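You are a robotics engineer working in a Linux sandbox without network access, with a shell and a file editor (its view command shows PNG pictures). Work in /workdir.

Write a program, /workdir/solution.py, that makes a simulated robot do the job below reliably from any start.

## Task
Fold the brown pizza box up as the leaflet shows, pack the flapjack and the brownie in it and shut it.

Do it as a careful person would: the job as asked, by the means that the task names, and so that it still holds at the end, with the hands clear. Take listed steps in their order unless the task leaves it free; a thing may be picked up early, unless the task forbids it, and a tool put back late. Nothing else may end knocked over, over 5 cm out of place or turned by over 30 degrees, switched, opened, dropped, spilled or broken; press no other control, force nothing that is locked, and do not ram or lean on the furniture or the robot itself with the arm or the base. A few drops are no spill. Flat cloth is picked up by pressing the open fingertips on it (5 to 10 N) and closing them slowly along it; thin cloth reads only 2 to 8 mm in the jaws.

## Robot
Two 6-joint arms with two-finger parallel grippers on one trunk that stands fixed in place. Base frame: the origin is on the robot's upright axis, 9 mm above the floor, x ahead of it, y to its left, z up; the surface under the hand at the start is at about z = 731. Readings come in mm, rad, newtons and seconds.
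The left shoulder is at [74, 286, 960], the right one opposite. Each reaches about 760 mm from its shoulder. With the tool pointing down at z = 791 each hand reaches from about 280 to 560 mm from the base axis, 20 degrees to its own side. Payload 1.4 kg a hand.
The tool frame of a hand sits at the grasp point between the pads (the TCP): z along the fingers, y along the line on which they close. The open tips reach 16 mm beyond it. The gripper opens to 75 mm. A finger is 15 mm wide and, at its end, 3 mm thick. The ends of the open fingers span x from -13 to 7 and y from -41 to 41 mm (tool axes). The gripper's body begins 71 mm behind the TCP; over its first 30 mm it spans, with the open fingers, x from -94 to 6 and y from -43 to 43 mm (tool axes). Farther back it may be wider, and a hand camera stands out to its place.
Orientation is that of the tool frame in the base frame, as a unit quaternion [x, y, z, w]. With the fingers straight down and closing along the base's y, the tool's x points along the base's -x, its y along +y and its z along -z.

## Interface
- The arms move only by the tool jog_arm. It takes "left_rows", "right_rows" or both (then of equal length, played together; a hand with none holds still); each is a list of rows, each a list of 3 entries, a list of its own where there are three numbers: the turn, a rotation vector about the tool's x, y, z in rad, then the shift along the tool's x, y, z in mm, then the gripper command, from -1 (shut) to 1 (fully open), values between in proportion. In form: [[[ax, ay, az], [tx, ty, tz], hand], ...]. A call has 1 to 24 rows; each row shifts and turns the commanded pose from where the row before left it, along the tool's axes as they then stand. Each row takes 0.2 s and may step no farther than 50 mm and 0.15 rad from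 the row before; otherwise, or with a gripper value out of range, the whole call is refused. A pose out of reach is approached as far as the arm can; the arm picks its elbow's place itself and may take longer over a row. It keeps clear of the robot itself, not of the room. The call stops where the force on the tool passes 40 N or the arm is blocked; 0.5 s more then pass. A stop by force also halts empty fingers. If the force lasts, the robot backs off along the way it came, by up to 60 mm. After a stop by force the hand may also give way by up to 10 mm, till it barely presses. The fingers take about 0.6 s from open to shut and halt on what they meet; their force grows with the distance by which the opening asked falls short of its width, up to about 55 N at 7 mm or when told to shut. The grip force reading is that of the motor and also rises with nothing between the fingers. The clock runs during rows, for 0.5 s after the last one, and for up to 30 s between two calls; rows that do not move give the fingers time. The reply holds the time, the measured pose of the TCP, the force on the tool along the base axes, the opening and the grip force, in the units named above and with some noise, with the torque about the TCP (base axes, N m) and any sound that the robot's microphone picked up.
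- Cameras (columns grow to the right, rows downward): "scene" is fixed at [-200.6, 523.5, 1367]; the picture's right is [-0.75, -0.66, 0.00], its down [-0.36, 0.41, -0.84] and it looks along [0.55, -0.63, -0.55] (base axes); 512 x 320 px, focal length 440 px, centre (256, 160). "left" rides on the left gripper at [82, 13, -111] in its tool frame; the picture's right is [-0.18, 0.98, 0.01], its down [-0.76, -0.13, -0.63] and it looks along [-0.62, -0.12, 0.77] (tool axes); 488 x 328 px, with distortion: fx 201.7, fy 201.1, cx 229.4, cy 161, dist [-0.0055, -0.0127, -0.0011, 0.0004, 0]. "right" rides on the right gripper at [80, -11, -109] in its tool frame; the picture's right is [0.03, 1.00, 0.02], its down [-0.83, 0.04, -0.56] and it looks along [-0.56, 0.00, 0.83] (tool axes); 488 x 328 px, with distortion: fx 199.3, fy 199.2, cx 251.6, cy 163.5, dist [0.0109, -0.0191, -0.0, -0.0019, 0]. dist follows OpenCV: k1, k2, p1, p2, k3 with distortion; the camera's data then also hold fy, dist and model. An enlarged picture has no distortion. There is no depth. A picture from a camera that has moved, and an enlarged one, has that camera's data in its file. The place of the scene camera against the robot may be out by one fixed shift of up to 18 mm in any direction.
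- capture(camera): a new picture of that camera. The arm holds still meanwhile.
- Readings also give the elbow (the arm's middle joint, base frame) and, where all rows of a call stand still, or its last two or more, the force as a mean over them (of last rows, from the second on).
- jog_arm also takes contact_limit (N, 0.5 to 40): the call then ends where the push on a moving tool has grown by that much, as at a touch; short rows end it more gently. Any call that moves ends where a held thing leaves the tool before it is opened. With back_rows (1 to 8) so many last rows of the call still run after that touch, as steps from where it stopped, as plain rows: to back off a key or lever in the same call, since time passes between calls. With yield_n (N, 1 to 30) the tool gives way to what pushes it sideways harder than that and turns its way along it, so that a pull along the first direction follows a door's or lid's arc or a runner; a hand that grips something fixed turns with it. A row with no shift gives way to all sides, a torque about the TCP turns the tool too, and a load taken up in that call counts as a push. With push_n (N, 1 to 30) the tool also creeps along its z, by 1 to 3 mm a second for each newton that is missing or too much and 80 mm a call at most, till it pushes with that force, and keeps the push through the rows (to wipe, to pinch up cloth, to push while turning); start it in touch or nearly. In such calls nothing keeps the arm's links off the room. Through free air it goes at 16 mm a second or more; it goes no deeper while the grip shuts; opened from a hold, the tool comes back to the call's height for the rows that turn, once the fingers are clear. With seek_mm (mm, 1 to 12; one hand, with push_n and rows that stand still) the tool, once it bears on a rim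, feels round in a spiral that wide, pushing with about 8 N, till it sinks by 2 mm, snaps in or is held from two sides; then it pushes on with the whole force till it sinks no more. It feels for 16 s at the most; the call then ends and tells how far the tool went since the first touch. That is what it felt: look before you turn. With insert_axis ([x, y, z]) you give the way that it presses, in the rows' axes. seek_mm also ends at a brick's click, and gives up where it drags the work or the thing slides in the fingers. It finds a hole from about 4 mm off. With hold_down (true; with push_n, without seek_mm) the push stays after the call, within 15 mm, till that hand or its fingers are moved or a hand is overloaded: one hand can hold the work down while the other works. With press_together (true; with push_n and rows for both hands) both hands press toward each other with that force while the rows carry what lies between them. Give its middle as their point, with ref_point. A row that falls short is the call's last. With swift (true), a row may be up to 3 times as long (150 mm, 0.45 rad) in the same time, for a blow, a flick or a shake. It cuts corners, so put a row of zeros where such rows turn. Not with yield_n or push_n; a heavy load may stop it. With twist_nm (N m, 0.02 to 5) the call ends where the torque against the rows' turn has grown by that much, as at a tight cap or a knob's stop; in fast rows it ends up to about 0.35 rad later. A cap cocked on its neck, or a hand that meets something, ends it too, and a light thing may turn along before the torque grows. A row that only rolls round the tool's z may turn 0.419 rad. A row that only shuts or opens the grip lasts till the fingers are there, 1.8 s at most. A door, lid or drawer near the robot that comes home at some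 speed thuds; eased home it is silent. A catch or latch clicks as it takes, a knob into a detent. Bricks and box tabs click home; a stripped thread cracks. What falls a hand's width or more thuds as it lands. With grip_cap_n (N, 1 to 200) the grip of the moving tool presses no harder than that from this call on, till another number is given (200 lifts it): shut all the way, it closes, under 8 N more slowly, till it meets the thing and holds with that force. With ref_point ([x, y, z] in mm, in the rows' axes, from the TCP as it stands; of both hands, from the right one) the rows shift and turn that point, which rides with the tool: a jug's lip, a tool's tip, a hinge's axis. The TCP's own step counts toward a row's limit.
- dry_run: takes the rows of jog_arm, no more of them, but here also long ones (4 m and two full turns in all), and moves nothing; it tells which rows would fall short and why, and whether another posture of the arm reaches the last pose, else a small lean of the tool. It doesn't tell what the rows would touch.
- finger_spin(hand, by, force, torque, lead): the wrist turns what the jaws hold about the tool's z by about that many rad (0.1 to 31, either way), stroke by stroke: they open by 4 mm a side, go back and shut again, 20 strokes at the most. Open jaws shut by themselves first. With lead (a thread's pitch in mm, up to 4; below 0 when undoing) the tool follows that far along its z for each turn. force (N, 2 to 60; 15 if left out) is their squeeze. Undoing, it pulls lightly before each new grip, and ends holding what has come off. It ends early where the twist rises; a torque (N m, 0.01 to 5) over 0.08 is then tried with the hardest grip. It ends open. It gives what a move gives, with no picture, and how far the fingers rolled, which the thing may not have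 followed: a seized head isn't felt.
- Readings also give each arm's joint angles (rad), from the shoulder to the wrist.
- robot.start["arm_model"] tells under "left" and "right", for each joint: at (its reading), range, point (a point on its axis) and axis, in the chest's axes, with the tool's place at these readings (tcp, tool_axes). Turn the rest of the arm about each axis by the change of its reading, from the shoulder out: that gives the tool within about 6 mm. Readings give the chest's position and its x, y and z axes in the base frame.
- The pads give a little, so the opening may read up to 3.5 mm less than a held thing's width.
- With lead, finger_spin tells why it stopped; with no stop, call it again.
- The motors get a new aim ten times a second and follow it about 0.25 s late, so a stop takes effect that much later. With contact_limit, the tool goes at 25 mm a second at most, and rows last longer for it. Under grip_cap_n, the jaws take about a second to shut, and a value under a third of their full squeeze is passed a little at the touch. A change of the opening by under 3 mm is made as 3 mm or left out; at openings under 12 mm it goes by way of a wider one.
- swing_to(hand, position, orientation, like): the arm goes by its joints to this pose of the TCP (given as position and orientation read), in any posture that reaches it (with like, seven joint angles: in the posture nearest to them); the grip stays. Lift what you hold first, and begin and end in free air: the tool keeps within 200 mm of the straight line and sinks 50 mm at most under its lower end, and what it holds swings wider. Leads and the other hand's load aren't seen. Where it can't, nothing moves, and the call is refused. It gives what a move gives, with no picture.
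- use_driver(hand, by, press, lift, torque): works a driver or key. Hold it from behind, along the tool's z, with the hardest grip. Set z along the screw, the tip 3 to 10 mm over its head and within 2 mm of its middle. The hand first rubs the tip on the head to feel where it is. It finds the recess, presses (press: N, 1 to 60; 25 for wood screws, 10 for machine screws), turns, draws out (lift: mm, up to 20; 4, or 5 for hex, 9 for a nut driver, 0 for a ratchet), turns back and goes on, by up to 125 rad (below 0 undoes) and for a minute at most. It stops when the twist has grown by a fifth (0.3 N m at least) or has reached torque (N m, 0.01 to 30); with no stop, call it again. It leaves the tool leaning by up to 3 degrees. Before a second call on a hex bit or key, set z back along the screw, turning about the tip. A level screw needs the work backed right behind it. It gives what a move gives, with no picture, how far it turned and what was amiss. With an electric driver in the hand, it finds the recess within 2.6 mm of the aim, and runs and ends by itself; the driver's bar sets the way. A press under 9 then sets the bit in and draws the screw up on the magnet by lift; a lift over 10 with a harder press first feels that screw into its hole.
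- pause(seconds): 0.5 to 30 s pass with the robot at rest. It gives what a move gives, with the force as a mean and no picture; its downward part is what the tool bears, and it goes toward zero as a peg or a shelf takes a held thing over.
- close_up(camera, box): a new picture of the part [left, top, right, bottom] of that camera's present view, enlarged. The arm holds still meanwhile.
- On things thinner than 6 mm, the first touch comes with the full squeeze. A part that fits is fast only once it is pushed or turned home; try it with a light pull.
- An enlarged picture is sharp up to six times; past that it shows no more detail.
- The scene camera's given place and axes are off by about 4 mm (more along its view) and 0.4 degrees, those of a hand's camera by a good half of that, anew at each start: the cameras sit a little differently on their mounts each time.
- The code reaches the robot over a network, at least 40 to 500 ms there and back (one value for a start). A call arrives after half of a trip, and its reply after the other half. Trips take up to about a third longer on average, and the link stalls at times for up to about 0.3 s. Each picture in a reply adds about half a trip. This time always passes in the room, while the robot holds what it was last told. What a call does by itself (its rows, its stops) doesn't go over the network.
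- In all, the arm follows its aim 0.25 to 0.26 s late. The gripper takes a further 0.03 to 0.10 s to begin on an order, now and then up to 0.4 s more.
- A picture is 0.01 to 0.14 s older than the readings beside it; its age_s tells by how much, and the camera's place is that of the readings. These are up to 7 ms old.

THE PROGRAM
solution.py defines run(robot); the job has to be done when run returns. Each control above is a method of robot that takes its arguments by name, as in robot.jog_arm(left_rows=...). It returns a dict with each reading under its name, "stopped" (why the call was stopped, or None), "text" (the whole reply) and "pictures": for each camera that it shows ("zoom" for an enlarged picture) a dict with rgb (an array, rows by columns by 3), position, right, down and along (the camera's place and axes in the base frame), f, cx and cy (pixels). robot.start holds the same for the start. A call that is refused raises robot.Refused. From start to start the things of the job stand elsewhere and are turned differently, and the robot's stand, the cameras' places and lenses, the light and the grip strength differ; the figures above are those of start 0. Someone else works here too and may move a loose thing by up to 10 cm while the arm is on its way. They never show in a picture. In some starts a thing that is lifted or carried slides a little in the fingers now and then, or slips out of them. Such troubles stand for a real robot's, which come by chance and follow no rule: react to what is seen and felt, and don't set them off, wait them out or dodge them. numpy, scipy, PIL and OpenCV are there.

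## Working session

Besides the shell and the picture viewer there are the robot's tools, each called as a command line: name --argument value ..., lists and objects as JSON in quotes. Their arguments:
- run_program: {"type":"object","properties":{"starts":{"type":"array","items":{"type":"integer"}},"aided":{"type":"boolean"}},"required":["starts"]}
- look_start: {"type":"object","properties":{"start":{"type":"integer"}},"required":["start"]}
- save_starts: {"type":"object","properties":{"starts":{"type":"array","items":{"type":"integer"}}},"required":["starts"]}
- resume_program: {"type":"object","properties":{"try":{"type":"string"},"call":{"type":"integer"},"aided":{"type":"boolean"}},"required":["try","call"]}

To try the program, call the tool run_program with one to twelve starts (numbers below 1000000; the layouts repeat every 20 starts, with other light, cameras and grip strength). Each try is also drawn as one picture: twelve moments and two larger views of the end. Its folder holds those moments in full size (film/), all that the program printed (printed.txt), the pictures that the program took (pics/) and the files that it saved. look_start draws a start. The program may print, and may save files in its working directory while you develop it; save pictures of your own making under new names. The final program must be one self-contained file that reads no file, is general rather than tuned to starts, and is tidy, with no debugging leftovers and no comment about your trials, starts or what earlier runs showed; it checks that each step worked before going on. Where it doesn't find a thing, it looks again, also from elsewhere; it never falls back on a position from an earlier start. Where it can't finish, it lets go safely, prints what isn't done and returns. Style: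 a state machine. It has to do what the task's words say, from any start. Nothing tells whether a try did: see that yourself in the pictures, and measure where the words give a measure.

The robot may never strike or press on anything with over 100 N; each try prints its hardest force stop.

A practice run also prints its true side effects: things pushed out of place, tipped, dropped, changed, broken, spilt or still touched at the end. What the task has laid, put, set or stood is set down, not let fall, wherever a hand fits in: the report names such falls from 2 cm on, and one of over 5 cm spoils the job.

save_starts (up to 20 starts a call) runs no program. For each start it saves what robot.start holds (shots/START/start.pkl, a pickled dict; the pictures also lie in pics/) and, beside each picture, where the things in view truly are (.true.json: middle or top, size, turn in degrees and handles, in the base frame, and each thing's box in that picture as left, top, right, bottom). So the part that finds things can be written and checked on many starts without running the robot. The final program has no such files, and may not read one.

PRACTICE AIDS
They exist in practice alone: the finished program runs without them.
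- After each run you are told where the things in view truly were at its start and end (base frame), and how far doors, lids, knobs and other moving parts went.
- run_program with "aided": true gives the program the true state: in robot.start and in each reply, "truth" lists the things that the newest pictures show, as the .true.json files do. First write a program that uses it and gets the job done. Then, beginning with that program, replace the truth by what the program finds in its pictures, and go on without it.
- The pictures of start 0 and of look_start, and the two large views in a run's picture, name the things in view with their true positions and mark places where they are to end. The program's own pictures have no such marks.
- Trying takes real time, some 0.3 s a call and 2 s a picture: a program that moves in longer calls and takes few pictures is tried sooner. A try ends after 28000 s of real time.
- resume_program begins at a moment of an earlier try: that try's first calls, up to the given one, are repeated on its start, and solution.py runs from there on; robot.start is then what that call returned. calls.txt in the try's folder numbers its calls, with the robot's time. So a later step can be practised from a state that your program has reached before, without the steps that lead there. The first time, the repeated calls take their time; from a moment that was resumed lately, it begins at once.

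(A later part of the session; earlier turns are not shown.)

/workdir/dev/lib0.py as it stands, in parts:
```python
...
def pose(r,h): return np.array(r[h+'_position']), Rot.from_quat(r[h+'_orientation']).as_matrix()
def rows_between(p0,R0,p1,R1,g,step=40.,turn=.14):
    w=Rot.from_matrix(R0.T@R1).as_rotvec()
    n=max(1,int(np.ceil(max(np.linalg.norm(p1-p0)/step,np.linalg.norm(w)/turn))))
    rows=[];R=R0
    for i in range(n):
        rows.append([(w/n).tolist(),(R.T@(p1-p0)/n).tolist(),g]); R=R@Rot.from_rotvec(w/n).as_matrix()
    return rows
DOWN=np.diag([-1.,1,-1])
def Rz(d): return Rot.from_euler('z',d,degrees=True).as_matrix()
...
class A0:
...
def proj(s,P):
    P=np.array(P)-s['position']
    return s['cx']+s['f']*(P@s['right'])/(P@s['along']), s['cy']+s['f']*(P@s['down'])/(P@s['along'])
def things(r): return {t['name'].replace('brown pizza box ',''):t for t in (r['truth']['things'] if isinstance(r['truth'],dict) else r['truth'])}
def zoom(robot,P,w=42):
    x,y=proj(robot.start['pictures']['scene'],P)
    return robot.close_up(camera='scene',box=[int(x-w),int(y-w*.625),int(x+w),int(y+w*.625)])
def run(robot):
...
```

```bash
cd /workdir; ls runs/005_start12; python3 - <<'E'
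import pickle,numpy as np,cv2,sys
sys.path.insert(0,'dev')
from lib0 import *
L=pickle.load(open('runs/005_start12/log.pkl','rb'))
print([l for l in L[3][2]['text'].split('\n') if not l.startswith('left')])
b=things(L[0][2])['brown pizza box']
S=2.6
v,u=np.meshgrid(np.arange(-370,210,1/S),np.arange(-150,150,1/S))
P=np.stack([u,v,0*u+1.5],-1)@Rz(b['yaw']-180).T+b['centre']
acc=np.zeros(u.shape+(3,));W=np.zeros(u.shape)
for n,k,r in L:
    if n=='close_up':
        s=r['pictures']['zoom']; x,y=proj(s,P)
        im=cv2.remap(s['rgb'],x.astype('f'),y.astype('f'),cv2.INTER_CUBIC).astype(float)
        w=np.clip(np.minimum(np.minimum(x,511-x),np.minimum(y,319-y)),0,None)**2
        acc+=im*w[...,None];W+=w
im=(acc/(W[...,None]+1e-9)).astype('uint8')[...,::-1].copy()
im=np.clip((im-np.median(im,(0,1)))*2+150,0,255).astype('uint8')
for a in range(-350,201,50): cv2.putText(im,str(a),(int((a+370)*S),22),0,.5,(0,0,255),1); cv2.line(im,(int((a+370)*S),0),(int((a+370)*S),30),(0,0,255))
for a in range(-100,101,50): cv2.putText(im,str(a),(0,int((a+150)*S)),0,.5,(0,0,255),1);cv2.line(im,(0,int((a+150)*S)),(30,int((a+150)*S)),(0,0,255))
cv2.imwrite('my/blank.png',im)
L=pickle.load(open('runs/005_start13/log.pkl','rb'))
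print([l for l in L[3][2]['text'].split('\n') if not l.startswith('left')])
z=[r['pictures']['zoom']['rgb'][...,::-1] for n,k,r in L if n=='close_up']
im=np.vstack([np.hstack(z[i:i+2]) for i in range(0,8,2)])
cv2.imwrite('my/grip.png',(255*(im/255.)**.55).astype('uint8'))
E
```

```text
calls.txt
film
film.png
log.pkl
pics
printed.txt
solution.py
['time_s: 5.5', 'right_position: [278.2, -54.1, 1014.5]', 'right_orientation: [-0.475, 0.88, 0.003, 0.009]', 'right_wrist_force: [-5.1, -6.8, -5.5]', 'right_torque: [0.04, -0.04, -0.03]', 'right_gripper_width: 74.9', 'right_gripper_force: 0.1', 'right_joint angles: [0.862, 0.393, 0.0, 1.213, 1.518, 1.571, -0.127]', 'right_elbow: [139.1, -208.1, 1203.8]', 'right hand out of reach, approached as far as the arm can: row 1 (row 1: joint 4 at its end (1 is at the shoulder); short by 13.0 mm and 0.017 rad)', "right joints allow a turn about the tool's z of: [2.269, -1.92]", 'chest position: [-0.2, 0.0, 960.0]', 'chest axes: [[1.0, 0.0, 0.0], [0.0, 1.0, 0.0], [0.0, 0.0, 1.0]]']
['time_s: 7.5', 'right_position: [451.8, -307.5, 902.4]', 'right_orientation: [-0.143, 0.728, -0.219, 0.634]', 'right_wrist_force: [-3.4, -2.7, 2.6]', 'right_torque: [0.08, 0.11, 0.07]', 'right_gripper_width: 74.9', 'right_gripper_force: 0.1', 'right_joint angles: [0.155, 0.328, 0.0, 2.817, -1.471, 1.864, -0.496]', 'right_elbow: [164.1, -283.9, 1210.0]', 'right hand out of reach, approached as far as the arm can: row 6 (row 6: joint 4 at its end (1 is at the shoulder); short by 8.0 mm and 0.07 rad)', "right joints allow a turn about the tool's z of: [1.047, -0.175]", 'chest position: [-0.0, -0.0, 960.0]', 'chest axes: [[1.0, 0.0, 0.0], [0.0, 1.0, 0.0], [0.0, 0.0, 1.0]]']
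```

View /workdir/my/blank.png

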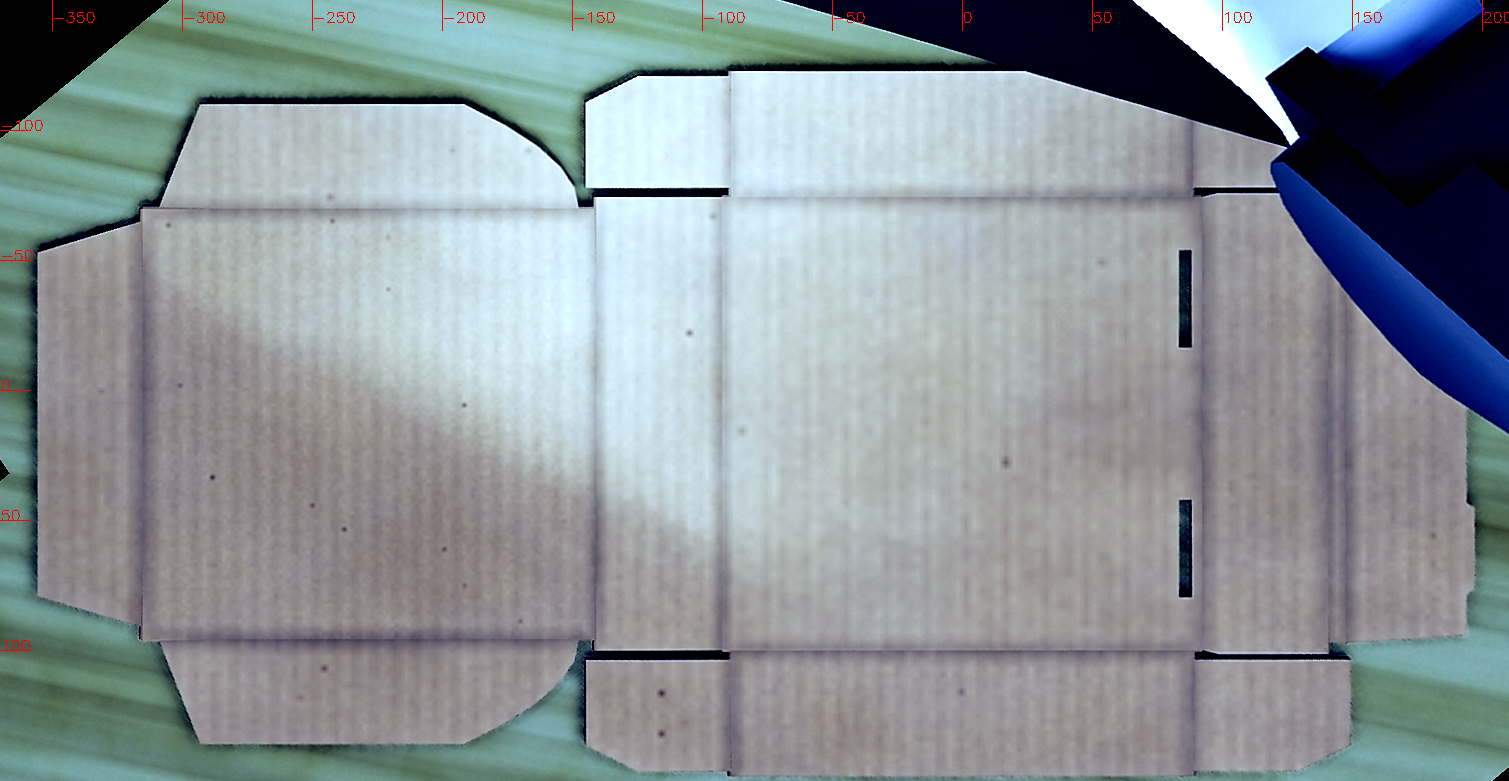

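View /workdir/my/grip.png

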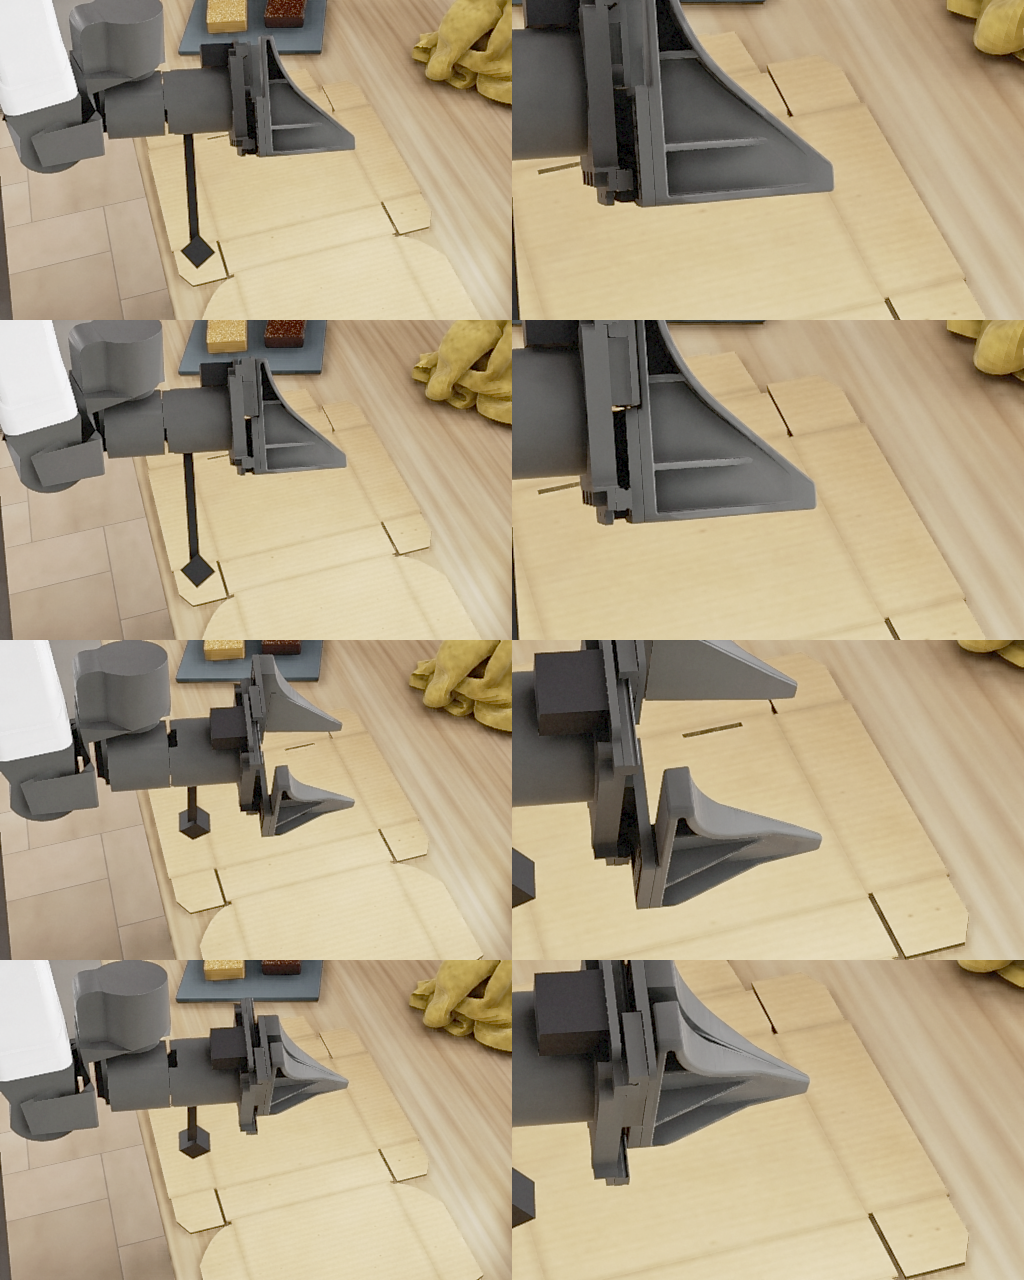

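```bash
cd /workdir
python3 - <<'E'
import pickle,numpy as np,sys
sys.path.insert(0,'dev')
from lib0 import *
np.set_printoptions(precision=3)
def zero(m):
    idx=[0,1,3,4,5,6]
    pts=np.array(m['point'])[idx];ax=np.array(m['axis'])[idx];at=np.array(m['at'])[idx]
    ax/=np.linalg.norm(ax,axis=1)[:,None]
    p=np.array(m['tcp']);R=np.array(m['tool_axes']).T
    for j in range(6):
        Q=Rot.from_rotvec(-at[j]*ax[j]).as_matrix(); c=pts[j].copy()
        pts[j+1:]=(pts[j+1:]-c)@Q.T+c; ax[j+1:]=ax[j+1:]@Q.T; p=Q@(p-c)+c; R=Q@R
    return pts,ax,p,R
for s in (0,7,1030):
  d=pickle.load(open(f'shots/{s}/start.pkl','rb'))
  for h in ('left','right'):
    pts,ax,p,R=zero(d['arm_model'][h]); print(h,pts.round(1).tolist(),p.round(1),R.round(3).tolist() if s==0 else '', ax.round(2).tolist() if s==0 else '',d['chest position'])
def fk(M,q):
    pts,ax,p,R=M
    for j in range(5,-1,-1):
        Q=Rot.from_rotvec(q[j]*ax[j]).as_matrix(); p=Q@(p-pts[j])+pts[j];R=Q@R
    return p,R
for f in ('005_start12','005_start13'):
  L=pickle.load(open(f'runs/{f}/log.pkl','rb'))
  for n,k,r in L:
    if n=='jog_arm':
        h=list(k)[0][:-5];M=zero(L[0][2]['arm_model'][h]); p,R=fk(M,np.array(r[h+'_joint angles'])[[0,1,3,4,5,6]]); P,Q=pose(r,h)
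        print(h,p+r['chest position']-P,Rot.from_matrix(R@Q.T).as_rotvec())
E
```

```text
left [[60.0, 300.0, -40.9], [80.0, 300.0, 0.0], [80.1, 300.0, 264.0], [20.2, 300.0, 509.0], [-19.4, 300.0, 582.9], [20.1, 264.6, 582.9]] [ 64.1 133.6 582.9] [[1.0, 0.0, -0.0], [0.0, -0.0, -1.0], [-0.0, 1.0, -0.0]] [[0.0, 0.0, -1.0], [0.0, 1.0, 0.0], [0.0, 1.0, -0.0], [0.0, 1.0, 0.0], [-1.0, -0.0, 0.0], [0.0, 1.0, 0.0]] [0.0, 0.0, 959.9]
right [[60.0, -300.0, -40.9], [80.0, -299.9, 0.0], [80.0, -299.9, 264.0], [20.0, -299.9, 509.0], [-19.5, -300.0, 583.0], [20.1, -264.6, 583.0]] [  64.2 -133.6  582.9] [[1.0, -0.0, 0.0], [-0.0, 0.0, 1.0], [-0.0, -1.0, 0.0]] [[0.0, 0.0, 1.0], [0.0, 1.0, 0.0], [0.0, 1.0, 0.0], [0.0, 1.0, 0.0], [1.0, -0.0, -0.0], [0.0, 1.0, 0.0]] [0.0, 0.0, 959.9]
left [[60.0, 300.0, -40.9], [80.0, 300.0, 0.0], [80.0, 299.9, 264.0], [20.0, 300.0, 509.1], [-19.4, 300.0, 583.1], [20.0, 264.7, 583.0]] [ 64.1 133.8 583. ]   [-0.0, -0.2, 960.0]
right [[60.0, -300.0, -40.9], [80.0, -300.0, 0.0], [80.0, -300.0, 264.0], [20.0, -299.9, 509.0], [-19.5, -300.0, 583.1], [20.0, -264.7, 583.2]] [  64.1 -133.7  583.2]   [-0.0, -0.2, 960.0]
left [[60.0, 300.0, -40.9], [79.9, 300.0, 0.0], [80.0, 300.0, 264.0], [20.1, 300.0, 509.0], [-19.5, 300.0, 583.0], [20.0, 264.7, 582.9]] [ 64.  133.7 582.9]   [-0.2, 0.0, 960.0]
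right [[60.0, -300.0, -40.9], [80.0, -300.0, 0.0], [79.9, -300.0, 264.0], [20.0, -299.9, 509.1], [-19.5, -300.0, 583.1], [20.1, -264.7, 583.1]] [  64.  -133.8  583.1]   [-0.2, 0.0, 960.0]
left [-0.251 -0.107 -0.22 ] [0.    0.002 0.001]
right [-0.185 -0.064 -0.21 ] [-0.002 -0.    -0.   ]
right [-0.181 -0.104 -0.328] [-0.001  0.001 -0.001]
left [-0.048 -0.061 -0.195] [-0.     0.    -0.002]
right [-0.028 -0.008 -0.062] [-0.    -0.    -0.001]
right [ 0.435 -0.215  0.413] [ 0.    -0.002 -0.001]
right [ 0.322 -0.133  0.238] [ 0.    -0.     0.001]
right [-0.175  0.257 -0.293] [-0.     0.002  0.   ]
right [-0.117 -0.534 -0.348] [0.001 0.001 0.   ]
```

```bash
cd /workdir; cat > dev/kin.py <<'E'
import numpy as np
import cv2
from scipy.spatial.transform import Rotation

JOINTS = [0, 1, 3, 4, 5, 6]


def turn(vector):
    """Rotation matrix of a rotation vector."""
    return cv2.Rodrigues(np.asarray(vector, float))[0]


def turn_vector(matrix):
    return Rotation.from_matrix(matrix).as_rotvec()


def frame(rotation=np.eye(3), origin=(0, 0, 0)):
    T = np.eye(4)
    T[:3, :3], T[:3, 3] = rotation, origin
    return T


def about(point, axis, angle):
    """Rigid turn about a line."""
    R = turn(np.asarray(axis) * angle)
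    return frame(R, point - R @ point)


def inverse(T):
    return frame(T[:3, :3].T, -T[:3, :3].T @ T[:3, 3])


def apply(T, points):
    return np.asarray(points, float) @ T[:3, :3].T + T[:3, 3]


def unit(vector):
    vector = np.asarray(vector, float)
    return vector / np.linalg.norm(vector, axis=-1, keepdims=True)


def blend(A, B, share):
    """The pose that lies a share of the way from A to B."""
    return frame(A[:3, :3] @ turn(share * turn_vector(A[:3, :3].T @ B[:3, :3])),
                 A[:3, 3] + share * (B[:3, 3] - A[:3, 3]))


class Chain:
    """Kinematics of one arm: a yaw joint, three parallel pitch joints, a side tilt and a roll."""

    def __init__(self, model, chest):
        points = np.array(model["point"])[JOINTS] + chest
        axes = unit(np.array(model["axis"])[JOINTS])
        tool = frame(np.array(model["tool_axes"]).T, np.array(model["tcp"]) + chest)
        for j, angle in enumerate(np.array(model["at"])[JOINTS]):
            back = about(points[j], axes[j], -angle)
            points[j + 1:] = apply(back, points[j + 1:])
            axes[j + 1:] = axes[j + 1:] @ back[:3, :3].T
            tool = back @ tool
        self.points, self.axes = points, np.round(axes)
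        self.tool = frame(np.round(tool[:3, :3]), tool[:3, 3])
        self.limits = np.array(model["range"])[JOINTS]
        wrist = np.array([points[3, 0], points[3, 1], points[4, 2]])
        self.wrist = apply(inverse(self.tool), wrist)

    def links(self, q):
        """The rigid motion of each link away from the zero posture."""
        T, moved = np.eye(4), []
        for point, axis, angle in zip(self.points, self.axes, q):
            T = T @ about(point, axis, angle)
            moved.append(T)
        return moved

    def pose(self, q):
        return self.links(q)[-1] @ self.tool

    def jacobian(self, q, point=(0, 0, 0)):
        """Motion (mm, rad; base axes) of a point of the tool for each joint's turn."""
        moved = self.links(q)
        tip = apply(moved[-1] @ self.tool, point)
        axes = np.array([T[:3, :3] @ a for T, a in zip(moved, self.axes)])
        points = np.array([apply(T, p) for T, p in zip(moved, self.points)])
        return np.vstack([np.cross(axes, tip - points).T, axes.T])

    def solve(self, T):
        """Joint angles for a tool pose, elbow up; they may lie outside the joints' ranges."""
        P, R = self.points, T[:3, :3]
        w = apply(T, self.wrist) - [P[0, 0], P[0, 1], P[1, 2]]
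        yaw = np.arctan2(w[1], w[0])
        local = turn([0, 0, -yaw]) @ R
        z = local[:, 2]
        pitch = np.arctan2(z[0], z[2]) % (2 * np.pi)
        tilt = np.arccos(np.clip(z[1] * self.tool[1, 2], -1, 1))
        rest = (turn([0, pitch, 0]) @ turn(self.axes[4] * tilt)).T @ local @ self.tool[:3, :3].T
        roll = np.arctan2(rest[0, 2], rest[0, 0]) * self.axes[5, 1]
        last = P[4, 2] - P[3, 2]
        out = np.hypot(w[0], w[1]) - (P[1, 0] - P[0, 0]) - last * np.sin(pitch)
        up = w[2] - last * np.cos(pitch)
        upper, fore = P[2, 2] - P[1, 2], np.linalg.norm(P[3] - P[2])
        bend = np.arccos(np.clip((out ** 2 + up ** 2 - upper ** 2 - fore ** 2) / (2 * upper * fore), -1, 1))
        shoulder = np.arctan2(out, up) - np.arctan2(fore * np.sin(bend), upper + fore * np.cos(bend))
        elbow = bend - np.arctan2(P[3, 0] - P[2, 0], P[3, 2] - P[2, 2])
        return np.array([yaw * self.axes[0, 2], shoulder, elbow, pitch - shoulder - elbow, tilt, roll])

    def margin(self, q):
        """Angle left to the nearest joint end or to the stretched elbow."""
        return min((q - self.limits[:, 0]).min(), (self.limits[:, 1] - q).min(), q[2] - 0.5)
E
cat > dev/e2.py <<'E'
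def main(robot):
    s=robot.start; rng=np.random.default_rng(1)
    b=things(s)['brown pizza box']; c=np.array(b['centre'])
    arms={h:A0(robot,h) for h in ('left','right')}
    ch={h:Chain(s['arm_model'][h],np.array(s['chest position'])) for h in arms}
    data=[]
    def goq(h,q):
        a=arms[h];C=ch[h];q0=C.solve(frame(a.R,a.p)); n=int(np.abs(q-q0).max()/.05)+2
        rows=[]
        for i in range(1,n+1):
            T=C.pose(q0+(q-q0)*(1-np.cos(np.pi*i/n))/2); rows+=rows_between(a.p,a.R,T[:3,3],T[:3,:3],1,48); a.p,a.R=T[:3,3],T[:3,:3]
        rows+=[[[0,0,0],[0,0,0],1]]*2
        for i in range(0,len(rows),24):
            r=robot.jog_arm(**{h+'_rows':rows[i:i+24]})
            if r['stopped'] or 'reach' in r['text']: print(r['stopped'],[l for l in r['text'].split('\n') if 'reach' in l]); raise SystemError
        return r
    goq('left',np.array([-.2,.1,1.6,1.3,1.57,0]))
    for h in ('right','left'):
        C=ch[h];k=0
        while k<22:
            tgt=c+[rng.uniform(-60,60),rng.uniform(-160 if h=='right' else -30,80),0]
            R=Rot.from_rotvec([rng.uniform(-.8,.8),rng.uniform(-.8,.8),0]).as_matrix()@Rz(rng.uniform(-180,180))@DOWN
            d=R@unit([-.2,0,1])
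            if d[2]>-.6: continue
            cam=tgt-d*rng.uniform(190,330); p=cam-R@[80,0,-110]
            T=frame(R,p);q=C.solve(T)
            if C.margin(q)<.12 or min(p[2],apply(T,[-94,0,-70])[2]-20)<c[2]+70 or max(p[0],apply(T,[-94,0,-70])[0],cam[0])>470 or min(cam[0],apply(T,[-94,0,-70])[0],apply(T,[-44,0,-170])[0])<215: continue
            assert np.abs(C.pose(q)-T).max()<.5
            r=goq(h,q); r2=robot.capture(camera=h); data.append((h,q,r,r2)); k+=1
        goq(h,np.array([-.5,.1,1.6,1.3,1.57,0]))
    pickle.dump(data,open('cal.pkl','wb'))
E
cat dev/lib0.py dev/kin.py dev/e2.py > solution.py
```

```text
(no output)
```

run_program --starts '[6,9]' --aided true

```text
start 6: the program ran to its end; ended at 356 s after 123 calls; force stops 0; side effects: none; picture: runs/006_start6/film.png
truly, at the start (base frame, mm): brown pizza box middle [342.0, -195.0, 739.0], turned 177.0 degrees; flapjack middle [415.0, 131.0, 757.0], turned -98.0 degrees; brown pizza box inside top [341.0, -197.0, 740.0], turned 177.0 degrees; brownie middle [321.0, 99.0, 757.0], turned 96.0 degrees; tray bake board middle [360.0, 117.0, 742.0], turned -82.0 degrees; brown pizza box right side middle [231.0, -189.0, 739.0], turned to 0.0 degrees (shut 90.0, open 0.0); brown pizza box front wall middle [348.0, -80.0, 739.0], turned to -0.0 degrees (shut 90.0, open 0.0); brown pizza box left side middle [452.0, -201.0, 739.0], turned to 0.0 degrees (shut 90.0, open 0.0); brown pizza box back wall middle [335.0, -311.0, 739.0], turned to -0.0 degrees (shut 90.0, open 0.0); brown pizza box wall top middle [350.0, -52.0, 739.0], turned to -0.0 degrees (shut 90.0, open 0.0); brown pizza box inner wall middle [351.0, -25.0, 739.0], turned to 0.0 degrees (shut 90.0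, open 0.0); brown pizza box right front ear middle [238.0, -72.0, 739.0], turned to -0.0 degrees (shut 90.0, open 0.0); brown pizza box right back ear middle [225.0, -304.0, 739.0], turned to 0.0 degrees (shut 90.0, open 0.0); brown pizza box left front ear middle [459.0, -84.0, 739.0], turned to -0.0 degrees (shut 90.0, open 0.0); brown pizza box left back ear middle [445.0, -316.0, 739.0], turned to 0.0 degrees (shut 90.0, open 0.0); brown pizza box lid middle [329.0, -421.0, 739.0], turned to 0.0 degrees (shut 90.0, open 0.0)
truly, at the end (base frame, mm): brown pizza box middle [342.0, -195.0, 739.0], turned 177.0 degrees; flapjack middle [415.0, 131.0, 757.0], turned -98.0 degrees; brown pizza box inside top [341.0, -197.0, 740.0], turned 177.0 degrees; brownie middle [321.0, 99.0, 757.0], turned 96.0 degrees; brown pizza box lid middle [329.0, -421.0, 739.0], turned to 0.0 degrees (shut 90.0, open 0.0); brown pizza box lid flap middle [323.0, -527.0, 739.0], turned to 0.0 degrees (shut 90.0, open 0.0); brown pizza box right lid wing middle [228.0, -419.0, 739.0], turned to 0.0 degrees (shut 90.0, open 0.0); brown pizza box left lid wing middle [429.0, -430.0, 739.0], turned to 0.0 degrees (shut 90.0, open 0.0); brown pizza box back wall middle [335.0, -311.0, 739.0], turned to -0.0 degrees (shut 90.0, open 0.0); brown pizza box right back ear middle [225.0, -304.0, 739.0], turned to 0.0 degrees (shut 90.0, open 0.0); brown pizza box left back ear middle [445.0, -316.0, 739.0], turned to 0.0 degrees (shut 90.0, open 0.0); box leaflet middle [610.0, -528.0, 870.0], turned -88.0 degrees; brown pizza box right side middle [231.0, -189.0, 739.0], turned to 0.0 degrees (shut 90.0, open 0.0); brown pizza box left side middle [452.0, -201.0, 739.0], turned to 0.0 degrees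 (shut 90.0, open 0.0); tray bake board middle [360.0, 117.0, 742.0], turned -82.0 degrees; brown pizza box front wall middle [348.0, -80.0, 739.0], turned to -0.0 degrees (shut 90.0, open 0.0)
truly, parts that move: brown pizza box right side turns from 90 (shut) to 0 (open) degrees: 0 at the start, 0 to 0 on the way, 0 at the end; brown pizza box front wall turns from 90 (shut) to 0 (open) degrees: -0 at the start, -0 to -0 on the way, -0 at the end; brown pizza box left side turns from 90 (shut) to 0 (open) degrees: 0 at the start, 0 to 0 on the way, 0 at the end; brown pizza box back wall turns from 90 (shut) to 0 (open) degrees: -0 at the start, -0 to -0 on the way, -0 at the end; brown pizza box wall top turns from 90 (shut) to 0 (open) degrees: -0 at the start, -0 to -0 on the way, -0 at the end; brown pizza box inner wall turns from 90 (shut) to 0 (open) degrees: 0 at the start, 0 to 0 on the way, 0 at the end; brown pizza box right front ear turns from 90 (shut) to 0 (open) degrees: -0 at the start, -0 to -0 on the way, -0 at the end; brown pizza box right back ear turns from 90 (shut) to 0 (open) degrees: 0 at the start, 0 to 0 on the way, 0 at the end

start 9: the program ran to its end; ended at 397 s after 130 calls; force stops 0; side effects: none; picture: runs/006_start9/film.png
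truly, at the start (base frame, mm): brown pizza box middle [367.0, -165.0, 742.0], turned 173.0 degrees; flapjack middle [423.0, 169.0, 761.0], turned 75.0 degrees; brown pizza box inside top [367.0, -167.0, 744.0], turned 173.0 degrees; brownie middle [338.0, 215.0, 761.0], turned -106.0 degrees; brown pizza box right side middle [257.0, -151.0, 742.0], turned to 0.0 degrees (shut 90.0, open 0.0); brown pizza box right front ear middle [272.0, -35.0, 742.0], turned to -0.0 degrees (shut 90.0, open 0.0); brown pizza box front wall middle [382.0, -50.0, 742.0], turned to -0.0 degrees (shut 90.0, open 0.0); brown pizza box right back ear middle [243.0, -265.0, 742.0], turned to 0.0 degrees (shut 90.0, open 0.0); brown pizza box back wall middle [353.0, -280.0, 742.0], turned to -0.0 degrees (shut 90.0, open 0.0); brown pizza box wall top middle [385.0, -23.0, 742.0], turned to -0.0 degrees (shut 90.0, open 0.0); brown pizza box inner wall middle [388.0, 4.0, 742.0], turned to 0.0 degrees (shut 90.0, open 0.0); brown pizza box left side middle [477.0, -179.0, 742.0], turned to 0.0 degrees (shut 90.0, open 0.0); brown pizza box left front ear middle [492.0, -62.0, 742.0], turned to -0.0 degrees (shut 90.0, open 0.0); brown pizza box left back ear middle [462.0, -293.0, 742.0], turned to 0.0 degrees (shut 90.0, open 0.0); brown pizza box right lid wing middle [239.0, -380.0, 742.0], turned to 0.0 degrees (shut 90.0, open 0.0); brown pizza box lid middle [339.0, -389.0, 742.0], turned to 0.0 degrees (shut 90.0, open 0.0)
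truly, at the end (base frame, mm): brown pizza box middle [367.0, -165.0, 742.0], turned 173.0 degrees; flapjack middle [423.0, 169.0, 761.0], turned 75.0 degrees; brown pizza box inside top [367.0, -167.0, 744.0], turned 173.0 degrees; brownie middle [338.0, 215.0, 761.0], turned -106.0 degrees; brown pizza box lid flap middle [326.0, -495.0, 742.0], turned to 0.0 degrees (shut 90.0, open 0.0); brown pizza box lid middle [339.0, -389.0, 742.0], turned to 0.0 degrees (shut 90.0, open 0.0); brown pizza box right lid wing middle [239.0, -380.0, 742.0], turned to 0.0 degrees (shut 90.0, open 0.0); brown pizza box left lid wing middle [438.0, -405.0, 742.0], turned to 0.0 degrees (shut 90.0, open 0.0); brown pizza box back wall middle [353.0, -280.0, 742.0], turned to -0.0 degrees (shut 90.0, open 0.0); brown pizza box right back ear middle [243.0, -265.0, 742.0], turned to 0.0 degrees (shut 90.0, open 0.0); brown pizza box left back ear middle [462.0, -293.0, 742.0], turned to 0.0 degrees (shut 90.0, open 0.0); tray bake board middle [384.0, 174.0, 746.0], turned -115.0 degrees; brown pizza box right side middle [257.0, -151.0, 742.0], turned to 0.0 degrees (shut 90.0, open 0.0); box leaflet middle [683.0, -459.0, 874.0], turned -87.0 degrees; brown pizza box left side middle [477.0, -179.0, 742.0], turned to 0.0 degrees (shut 90.0, open 0.0)
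truly, parts that move: brown pizza box right side turns from 90 (shut) to 0 (open) degrees: 0 at the start, 0 to 0 on the way, 0 at the end; brown pizza box right front ear turns from 90 (shut) to 0 (open) degrees: -0 at the start, -0 to -0 on the way, -0 at the end; brown pizza box front wall turns from 90 (shut) to 0 (open) degrees: -0 at the start, -0 to -0 on the way, -0 at the end; brown pizza box right back ear turns from 90 (shut) to 0 (open) degrees: 0 at the start, 0 to 0 on the way, 0 at the end; brown pizza box back wall turns from 90 (shut) to 0 (open) degrees: -0 at the start, -0 to -0 on the way, -0 at the end; brown pizza box wall top turns from 90 (shut) to 0 (open) degrees: -0 at the start, -0 to -0 on the way, -0 at the end; brown pizza box inner wall turns from 90 (shut) to 0 (open) degrees: 0 at the start, 0 to 0 on the way, 0 at the end; brown pizza box left side turns from 90 (shut) to 0 (open) degrees: 0 at the start, 0 to 0 on the way, 0 at the end
```

```bash
cd /workdir; cat > dev/a1.py <<'E'
import pickle,numpy as np,sys
sys.path.insert(0,'dev')
from lib0 import *
from kin import *
np.set_printoptions(precision=1,linewidth=200)
for f in ('006_start6','006_start9'):
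    L=pickle.load(open(f'runs/{f}/log.pkl','rb')); s=L[0][2]
    D=pickle.load(open(f'runs/{f}/cal.pkl','rb'))
    for h in ('right','left'):
        C=Chain(s['arm_model'][h],np.array(s['chest position']))
        d=[x for x in D if x[0]==h]
        Q=np.array([x[1] for x in d]); M=np.array([np.array(x[3][h+'_joint angles'] if h+'_joint angles' in x[3] else x[2][h+'_joint angles'])[JOINTS] for x in d])
        lag=((Q-M)[1:]*np.sign(np.diff(Q,axis=0)))*1000
        print(f,h,'lag mean',lag.mean(0),'sd',lag.std(0),'bias',((Q-M)[1:]*1000-lag.mean(0)*np.sign(np.diff(Q,axis=0))).mean(0))
        tau=np.array([C.jacobian(m).T@np.r_[np.array(x[2][h+'_mean force'])/1000,x[2][h+'_torque']] for m,x in zip(M,d)])
        print('  kp',np.array([np.polyfit((M-Q)[:,j],tau[:,j],1) for j in range(6)]).T.round(2).tolist(),[round(np.corrcoef((M-Q)[:,j],tau[:,j])[0,1],2) for j in range(6)])
        if f=='006_start6' and h=='right': print(np.c_[(Q-M)[1:13]*1000,np.diff(Q,axis=0)[:12]*10]); print(d[0][3].keys())
E
python3 dev/a1.py
```

```text
006_start6 right lag mean [ 6.4 20.3 17.5 11.7 16.5 15.9] sd [3.3 5.4 6.4 6.3 2.3 3. ] bias [-0.6  1.4 -5.6  2.9  0.1 -0.4]
  kp [[62.85, -12.05, 109.86, -44.73, -1.87, 6.83], [0.13, 0.25, -0.38, 0.2, 0.11, -0.09]] [np.float64(0.61), np.float64(-0.42), np.float64(0.94), np.float64(-0.47), np.float64(-0.17), np.float64(0.49)]
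[[  9.6  22.5 -19.9  13.   16.2  20.1   4.1   2.7  -3.4   2.7   1.8  14.7]
 [ -8.8  26.1 -21.3  15.3 -22.3 -12.6  -2.8   2.6  -5.1   6.4  -1.5  -1.9]
 [ -3.1 -26.4  10.3  -8.7 -14.6 -12.2  -3.4  -5.4   8.9 -10.3  -0.7 -10.7]
 [ 11.2 -17.2 -28.8  17.3  15.6  16.7   3.2  -0.7  -2.1   3.8   3.2   3.4]
 [  7.8  -3.7  14.2   9.7  14.9 -13.8   4.8  -6.9   5.1   1.1   2.1 -21. ]
 [  4.1  14.7 -18.4 -21.5  14.2   9.5   4.1   5.1  -1.2  -5.6   1.2   4.5]
 [ -7.6  16.7 -25.1  13.4 -16.7  18.8 -12.3   0.9  -4.7  10.1  -2.3  26.9]
 [  5.1  27.1 -21.8  12.4  19.   13.4   9.8   5.4  -3.    0.7   5.5   3.7]
 [  6.8 -14.    5.    6.5  15.6 -16.8   0.7  -3.2   0.7  -0.3   0.3 -10.8]
 [ -8.5  25.3 -23.5  -6.7 -16.4 -19.2  -6.3   3.4  -0.7  -2.3  -7.4 -17.2]
 [  5.  -21.9  10.9  -5.   19.7  14.7   5.3  -2.8   2.2  -0.6   6.4   9.2]
 [ -3.9 -18.6  13.5 -16.1 -13.4  20.9 -10.2  -4.5   6.8  -7.1  -7.6   9.8]]
dict_keys(['stopped', 'text', 'taken', 'truth', 'pictures'])
006_start6 left lag mean [ 9.2 24.7 16.3 14.2 12.8 15.5] sd [2.3 7.8 7.1 7.4 6.9 2.7] bias [ 1.5 -2.6 -0.5 -3.2 -4.8  1.5]
  kp [[40.25, -30.82, 137.94, -90.62, 4.93, 14.19], [0.09, 0.63, 0.5, 0.96, 0.13, 0.03]] [np.float64(0.39), np.float64(-0.8), np.float64(0.92), np.float64(-0.69), np.float64(0.29), np.float64(0.61)]
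006_start9 right lag mean [ 9.1 20.4 15.8 14.1 17.4 12.4] sd [4.1 7.6 3.5 5.  4.  5.8] bias [ 3.1 -0.3  0.2 -0.7  0.1  4.7]
  kp [[37.58, -9.23, 105.5, -36.55, -1.83, 6.83], [-0.02, 0.23, 0.18, 0.26, 0.05, 0.01]] [np.float64(0.49), np.float64(-0.36), np.float64(0.94), np.float64(-0.47), np.float64(-0.16), np.float64(0.41)]
006_start9 left lag mean [ 7.3 25.7 15.5 14.  16.9 14.3] sd [1.5 7.5 7.  5.2 5.2 3.3] bias [ 0.1 -6.5  1.5 -2.6 -0.9  1.6]
  kp [[67.17, -24.17, 127.63, -90.72, 4.93, 13.26], [0.0, 0.43, 0.62, 0.67, 0.08, 0.06]] [np.float64(0.62), np.float64(-0.61), np.float64(0.84), np.float64(-0.65), np.float64(0.35), np.float64(0.56)]
```

```bash
cd /workdir; python3 - <<'E'
import pickle,numpy as np,cv2
ims=[]
for f in ('006_start6','006_start9'):
    D=pickle.load(open(f'runs/{f}/cal.pkl','rb'))
    ims+=[D[i][3]['pictures'][D[i][0]]['rgb'][...,::-1] for i in (1,8,30)]
print(D[0][3]['text'],D[0][3]['taken'])
cv2.imwrite('my/t.png',np.vstack([np.hstack(ims[:3]),np.hstack(ims[3:])]))
E
```

```text
taken 
```

View /workdir/my/t.png

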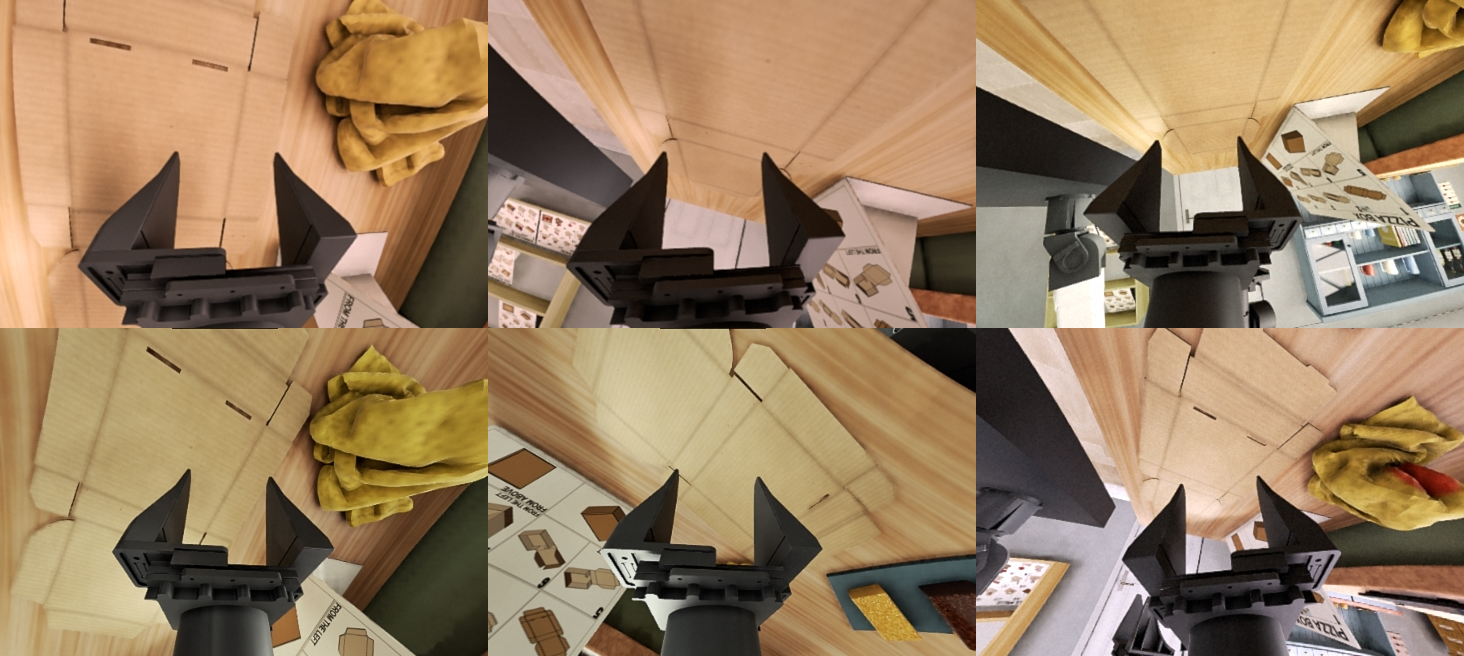

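```bash
cd /workdir; cat > dev/box.py <<'E'
from kin import *  #DEV

# The blank, in mm, lying flat: u runs across it, v toward its front, from the middle of its floor.
CARD = 3.0
SIDE_U, SIDE_END = 86.5, 134.5
FLOOR_V, EAR_V = 91.5, 88.3
TOP_V, INNER_V, INNER_END = 139.5, 146.5, 192.0
LID_V, FLAP_V, FLAP_END = -139.7, -313.0, -352.6
WING_U, WING_END = 82.4, 121.9


def across(*corners):
    """Outline that is symmetric across the blank, from its corners on the +u side."""
    return list(corners) + [(-u, v) for u, v in reversed(corners)]


def blank_panels():
    """name: (parent, point on the crease, direction from the crease into the panel, outline)."""
    panels = {
        "floor": (None, None, None, across((SIDE_U, -FLOOR_V), (SIDE_U, FLOOR_V))),
        "front": ("floor", (0, FLOOR_V), (0, 1), across((SIDE_U, FLOOR_V), (87.8, 97), (87.8, TOP_V))),
        "top": ("front", (0, TOP_V), (0, 1), across((83.5, TOP_V), (83.5, INNER_V))),
        "inner": ("top", (0, INNER_V), (0, 1), across(
            (83.5, INNER_V), (80, INNER_END), (64.5, INNER_END), (63.5, 195), (31.5, 195), (30.5, INNER_END))),
        "back": ("floor", (0, -FLOOR_V), (0, -1), across((SIDE_U, -FLOOR_V), (SIDE_U, LID_V))),
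        "lid": ("back", (0, LID_V), (0, -1), across((WING_U, LID_V), (WING_U, FLAP_V))),
        "flap": ("lid", (0, FLAP_V), (0, -1), across((77, FLAP_V), (65.5, FLAP_END))),
    }
    for tag, s in (("+", 1), ("-", -1)):
        def mirrored(*corners):
            return [(s * u, v) for u, v in corners]
        panels["side" + tag] = ("floor", (s * SIDE_U, 0), (s, 0), mirrored(
            (SIDE_U, -EAR_V), (SIDE_END, -EAR_V), (SIDE_END, EAR_V), (SIDE_U, EAR_V)))
        panels["front ear" + tag] = ("side" + tag, (s * 111, EAR_V), (0, 1), mirrored(
            (90, EAR_V), (90, 147.5), (122.5, 147.5), (132.6, 128), (132.6, EAR_V)))
        panels["back ear" + tag] = ("side" + tag, (s * 111, -EAR_V), (0, -1), mirrored(
            (90, -EAR_V), (90, -143.3), (122.5, -143.3), (132.6, -124), (132.6, -EAR_V)))
        panels["wing" + tag] = ("lid", (s * WING_U, -240), (s, 0), mirrored(
            (WING_U, -146.5), (90.5, -148), (100, -154.5), (108, -165), (WING_END, -190), (WING_END, -291),
            (WING_U, -306)))
    return panels


PANELS = blank_panels()
CREASES = [name for name in PANELS if name != "floor"]


def panel_frames(angles):
    """Where each panel of the flat blank goes when the creases stand at these angles (degrees)."""
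    frames = {"floor": np.eye(4)}
    for name in CREASES:
        parent, point, (du, dv), _ = PANELS[name]
        hinge = about(np.array([*point, CARD / 2]), (dv, -du, 0), np.radians(angles.get(name, 0.0)))
        frames[name] = frames[parent] @ hinge
    return frames


def camera_frame(picture):
    axes = np.array([picture["right"], picture["down"], picture["along"]]).T
    return frame(Rotation.from_matrix(axes).as_matrix(), picture["position"])


def to_pixels(picture, points):
    """Pixel columns and rows of points that are given in the camera's own axes."""
    xy = points[..., :2] / np.maximum(points[..., 2:], 1.0)
    if picture.get("dist") is not None:
        k1, k2, p1, p2, k3 = picture["dist"]
        x, y = xy[..., 0], xy[..., 1]
        r2 = np.minimum(x * x + y * y, 2.6)
        gain = 1 + r2 * (k1 + r2 * (k2 + r2 * k3))
        xy = np.stack([x * gain + 2 * p1 * x * y + p2 * (r2 + 2 * x * x),
                       y * gain + p1 * (r2 + 2 * y * y) + 2 * p2 * x * y], -1)
    return xy * [picture["f"], picture.get("fy", picture["f"])] + [picture["cx"] - 0.5, picture["cy"] - 0.5]
E
cat > dev/truth.py <<'E'
from box import *  #DEV
from scipy.optimize import least_squares
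TN={'brown pizza box':'floor','front wall':'front','wall top':'top','inner wall':'inner','back wall':'back','lid':'lid','lid flap':'flap'}
for a,b in (('left','+'),('right','-')):
    TN.update({a+' side':'side'+b,a+' front ear':'front ear'+b,a+' back ear':'back ear'+b,a+' lid wing':'wing'+b})
def truth_of(r):
    t=r.get('truth')
    if t is None: return {}
    t=t['things'] if isinstance(t,dict) else t
    return {TN.get(x['name'].replace('brown pizza box ',''),x['name']):x for x in t}
def true_box(t):
    b=t['floor']; ang={n:x['now'] for n,x in t.items() if 'now' in x}
    F=panel_frames(ang)
    piv={'wing+':(WING_U,-226.3),'wing-':(-WING_U,-226.3)}
    ok=[n for n in ang if PANELS[n][0]=='floor' or (PANELS[n][0] in ang and (PANELS[PANELS[n][0]][0] in ang or PANELS[PANELS[n][0]][0]=='floor'))]
    A=np.array([[0,0,1.5]]+[apply(F[n],[*piv.get(n,PANELS[n][1]),1.5]) for n in ok]);B=np.array([b['centre']]+[t[n]['pivot'] for n in ok])
    y0=np.radians(b['yaw']-180)
    f=lambda x:np.r_[(apply(frame(turn([0,0,x[3]]),x[:3]),A)-B).ravel(),(x[3]-y0)*50]
    x=least_squares(f,[*b['centre'],y0]).x
    return frame(turn([0,0,x[3]]),x[:3]),ang
E
cat > dev/a2.py <<'E'
import pickle,sys
sys.path.insert(0,'dev')
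from truth import *
np.set_printoptions(precision=1,linewidth=200,suppress=True)
out={}
for f in ('006_start6','006_start9'):
    s=pickle.load(open(f'runs/{f}/log.pkl','rb'))[0][2]
    D=pickle.load(open(f'runs/{f}/cal.pkl','rb'))
    B,_=true_box(truth_of(s))
    for h,q,r,c in D:
        pic=c['pictures'][h];t=truth_of(c);C0=camera_frame(pic)
        def res(x):
            C=C0@frame(turn(x[:3]),x[3:]);o=[]
            for n in t:
                if n in PANELS:
                    P=np.array(PANELS[n][3]);lo,hi=P.min(0),P.max(0)
                    K=np.array([[a,b,z] for a in (lo[0],hi[0]) for b in (lo[1],hi[1]) for z in (0,3)])
                    px=to_pixels(pic,apply(inverse(C)@B,K))+.5; bb=np.array(t[n]['box'])
                    if bb.min()>0 and bb[2]<488 and bb[3]<328: o+=list(np.r_[px.min(0),px.max(0)]-bb)
            return np.r_[o,x[:3]*.1,x[3:]*.001]
        S=least_squares(res,np.zeros(6),loss='soft_l1',x_scale=[.01]*3+[1]*3)
        T=frame(Rotation.from_quat(r[h+'_orientation']).as_matrix(),r[h+'_position'])
        Tt=C0@frame(turn(S.x[:3]),S.x[3:])@inverse(C0)@T
        rms=np.sqrt(np.mean(S.fun**2))
        if f=='006_start6' and h=='right': print(h,len(S.fun),rms.round(2),Tt[:3,3]-T[:3,3],np.degrees(turn_vector(Tt[:3,:3]@T[:3,:3].T)),(inverse(T)@C0)[:3,3])
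        if len(S.fun)>26 and rms<.6: out.setdefault((f,h),[]).append((q,np.array(r[h+'_joint angles'])[JOINTS],T,Tt))
pickle.dump(out,open('my/hid.pkl','wb'))
E
python3 dev/a2.py
```

```text
Traceback (most recent call last):
  File "/workdir/dev/a2.py", line 21, in <module>
    S=least_squares(res,np.zeros(6),loss='soft_l1',x_scale=[.01]*3+[1]*3)
  File "/workdir/dev/a2.py", line 18, in res
    px=to_pixels(pic,apply(inverse(C)@B,K))+.5; bb=np.array(t[n]['box'])
                                                            ~~~~^^^^^^^
KeyError: 'box'
```

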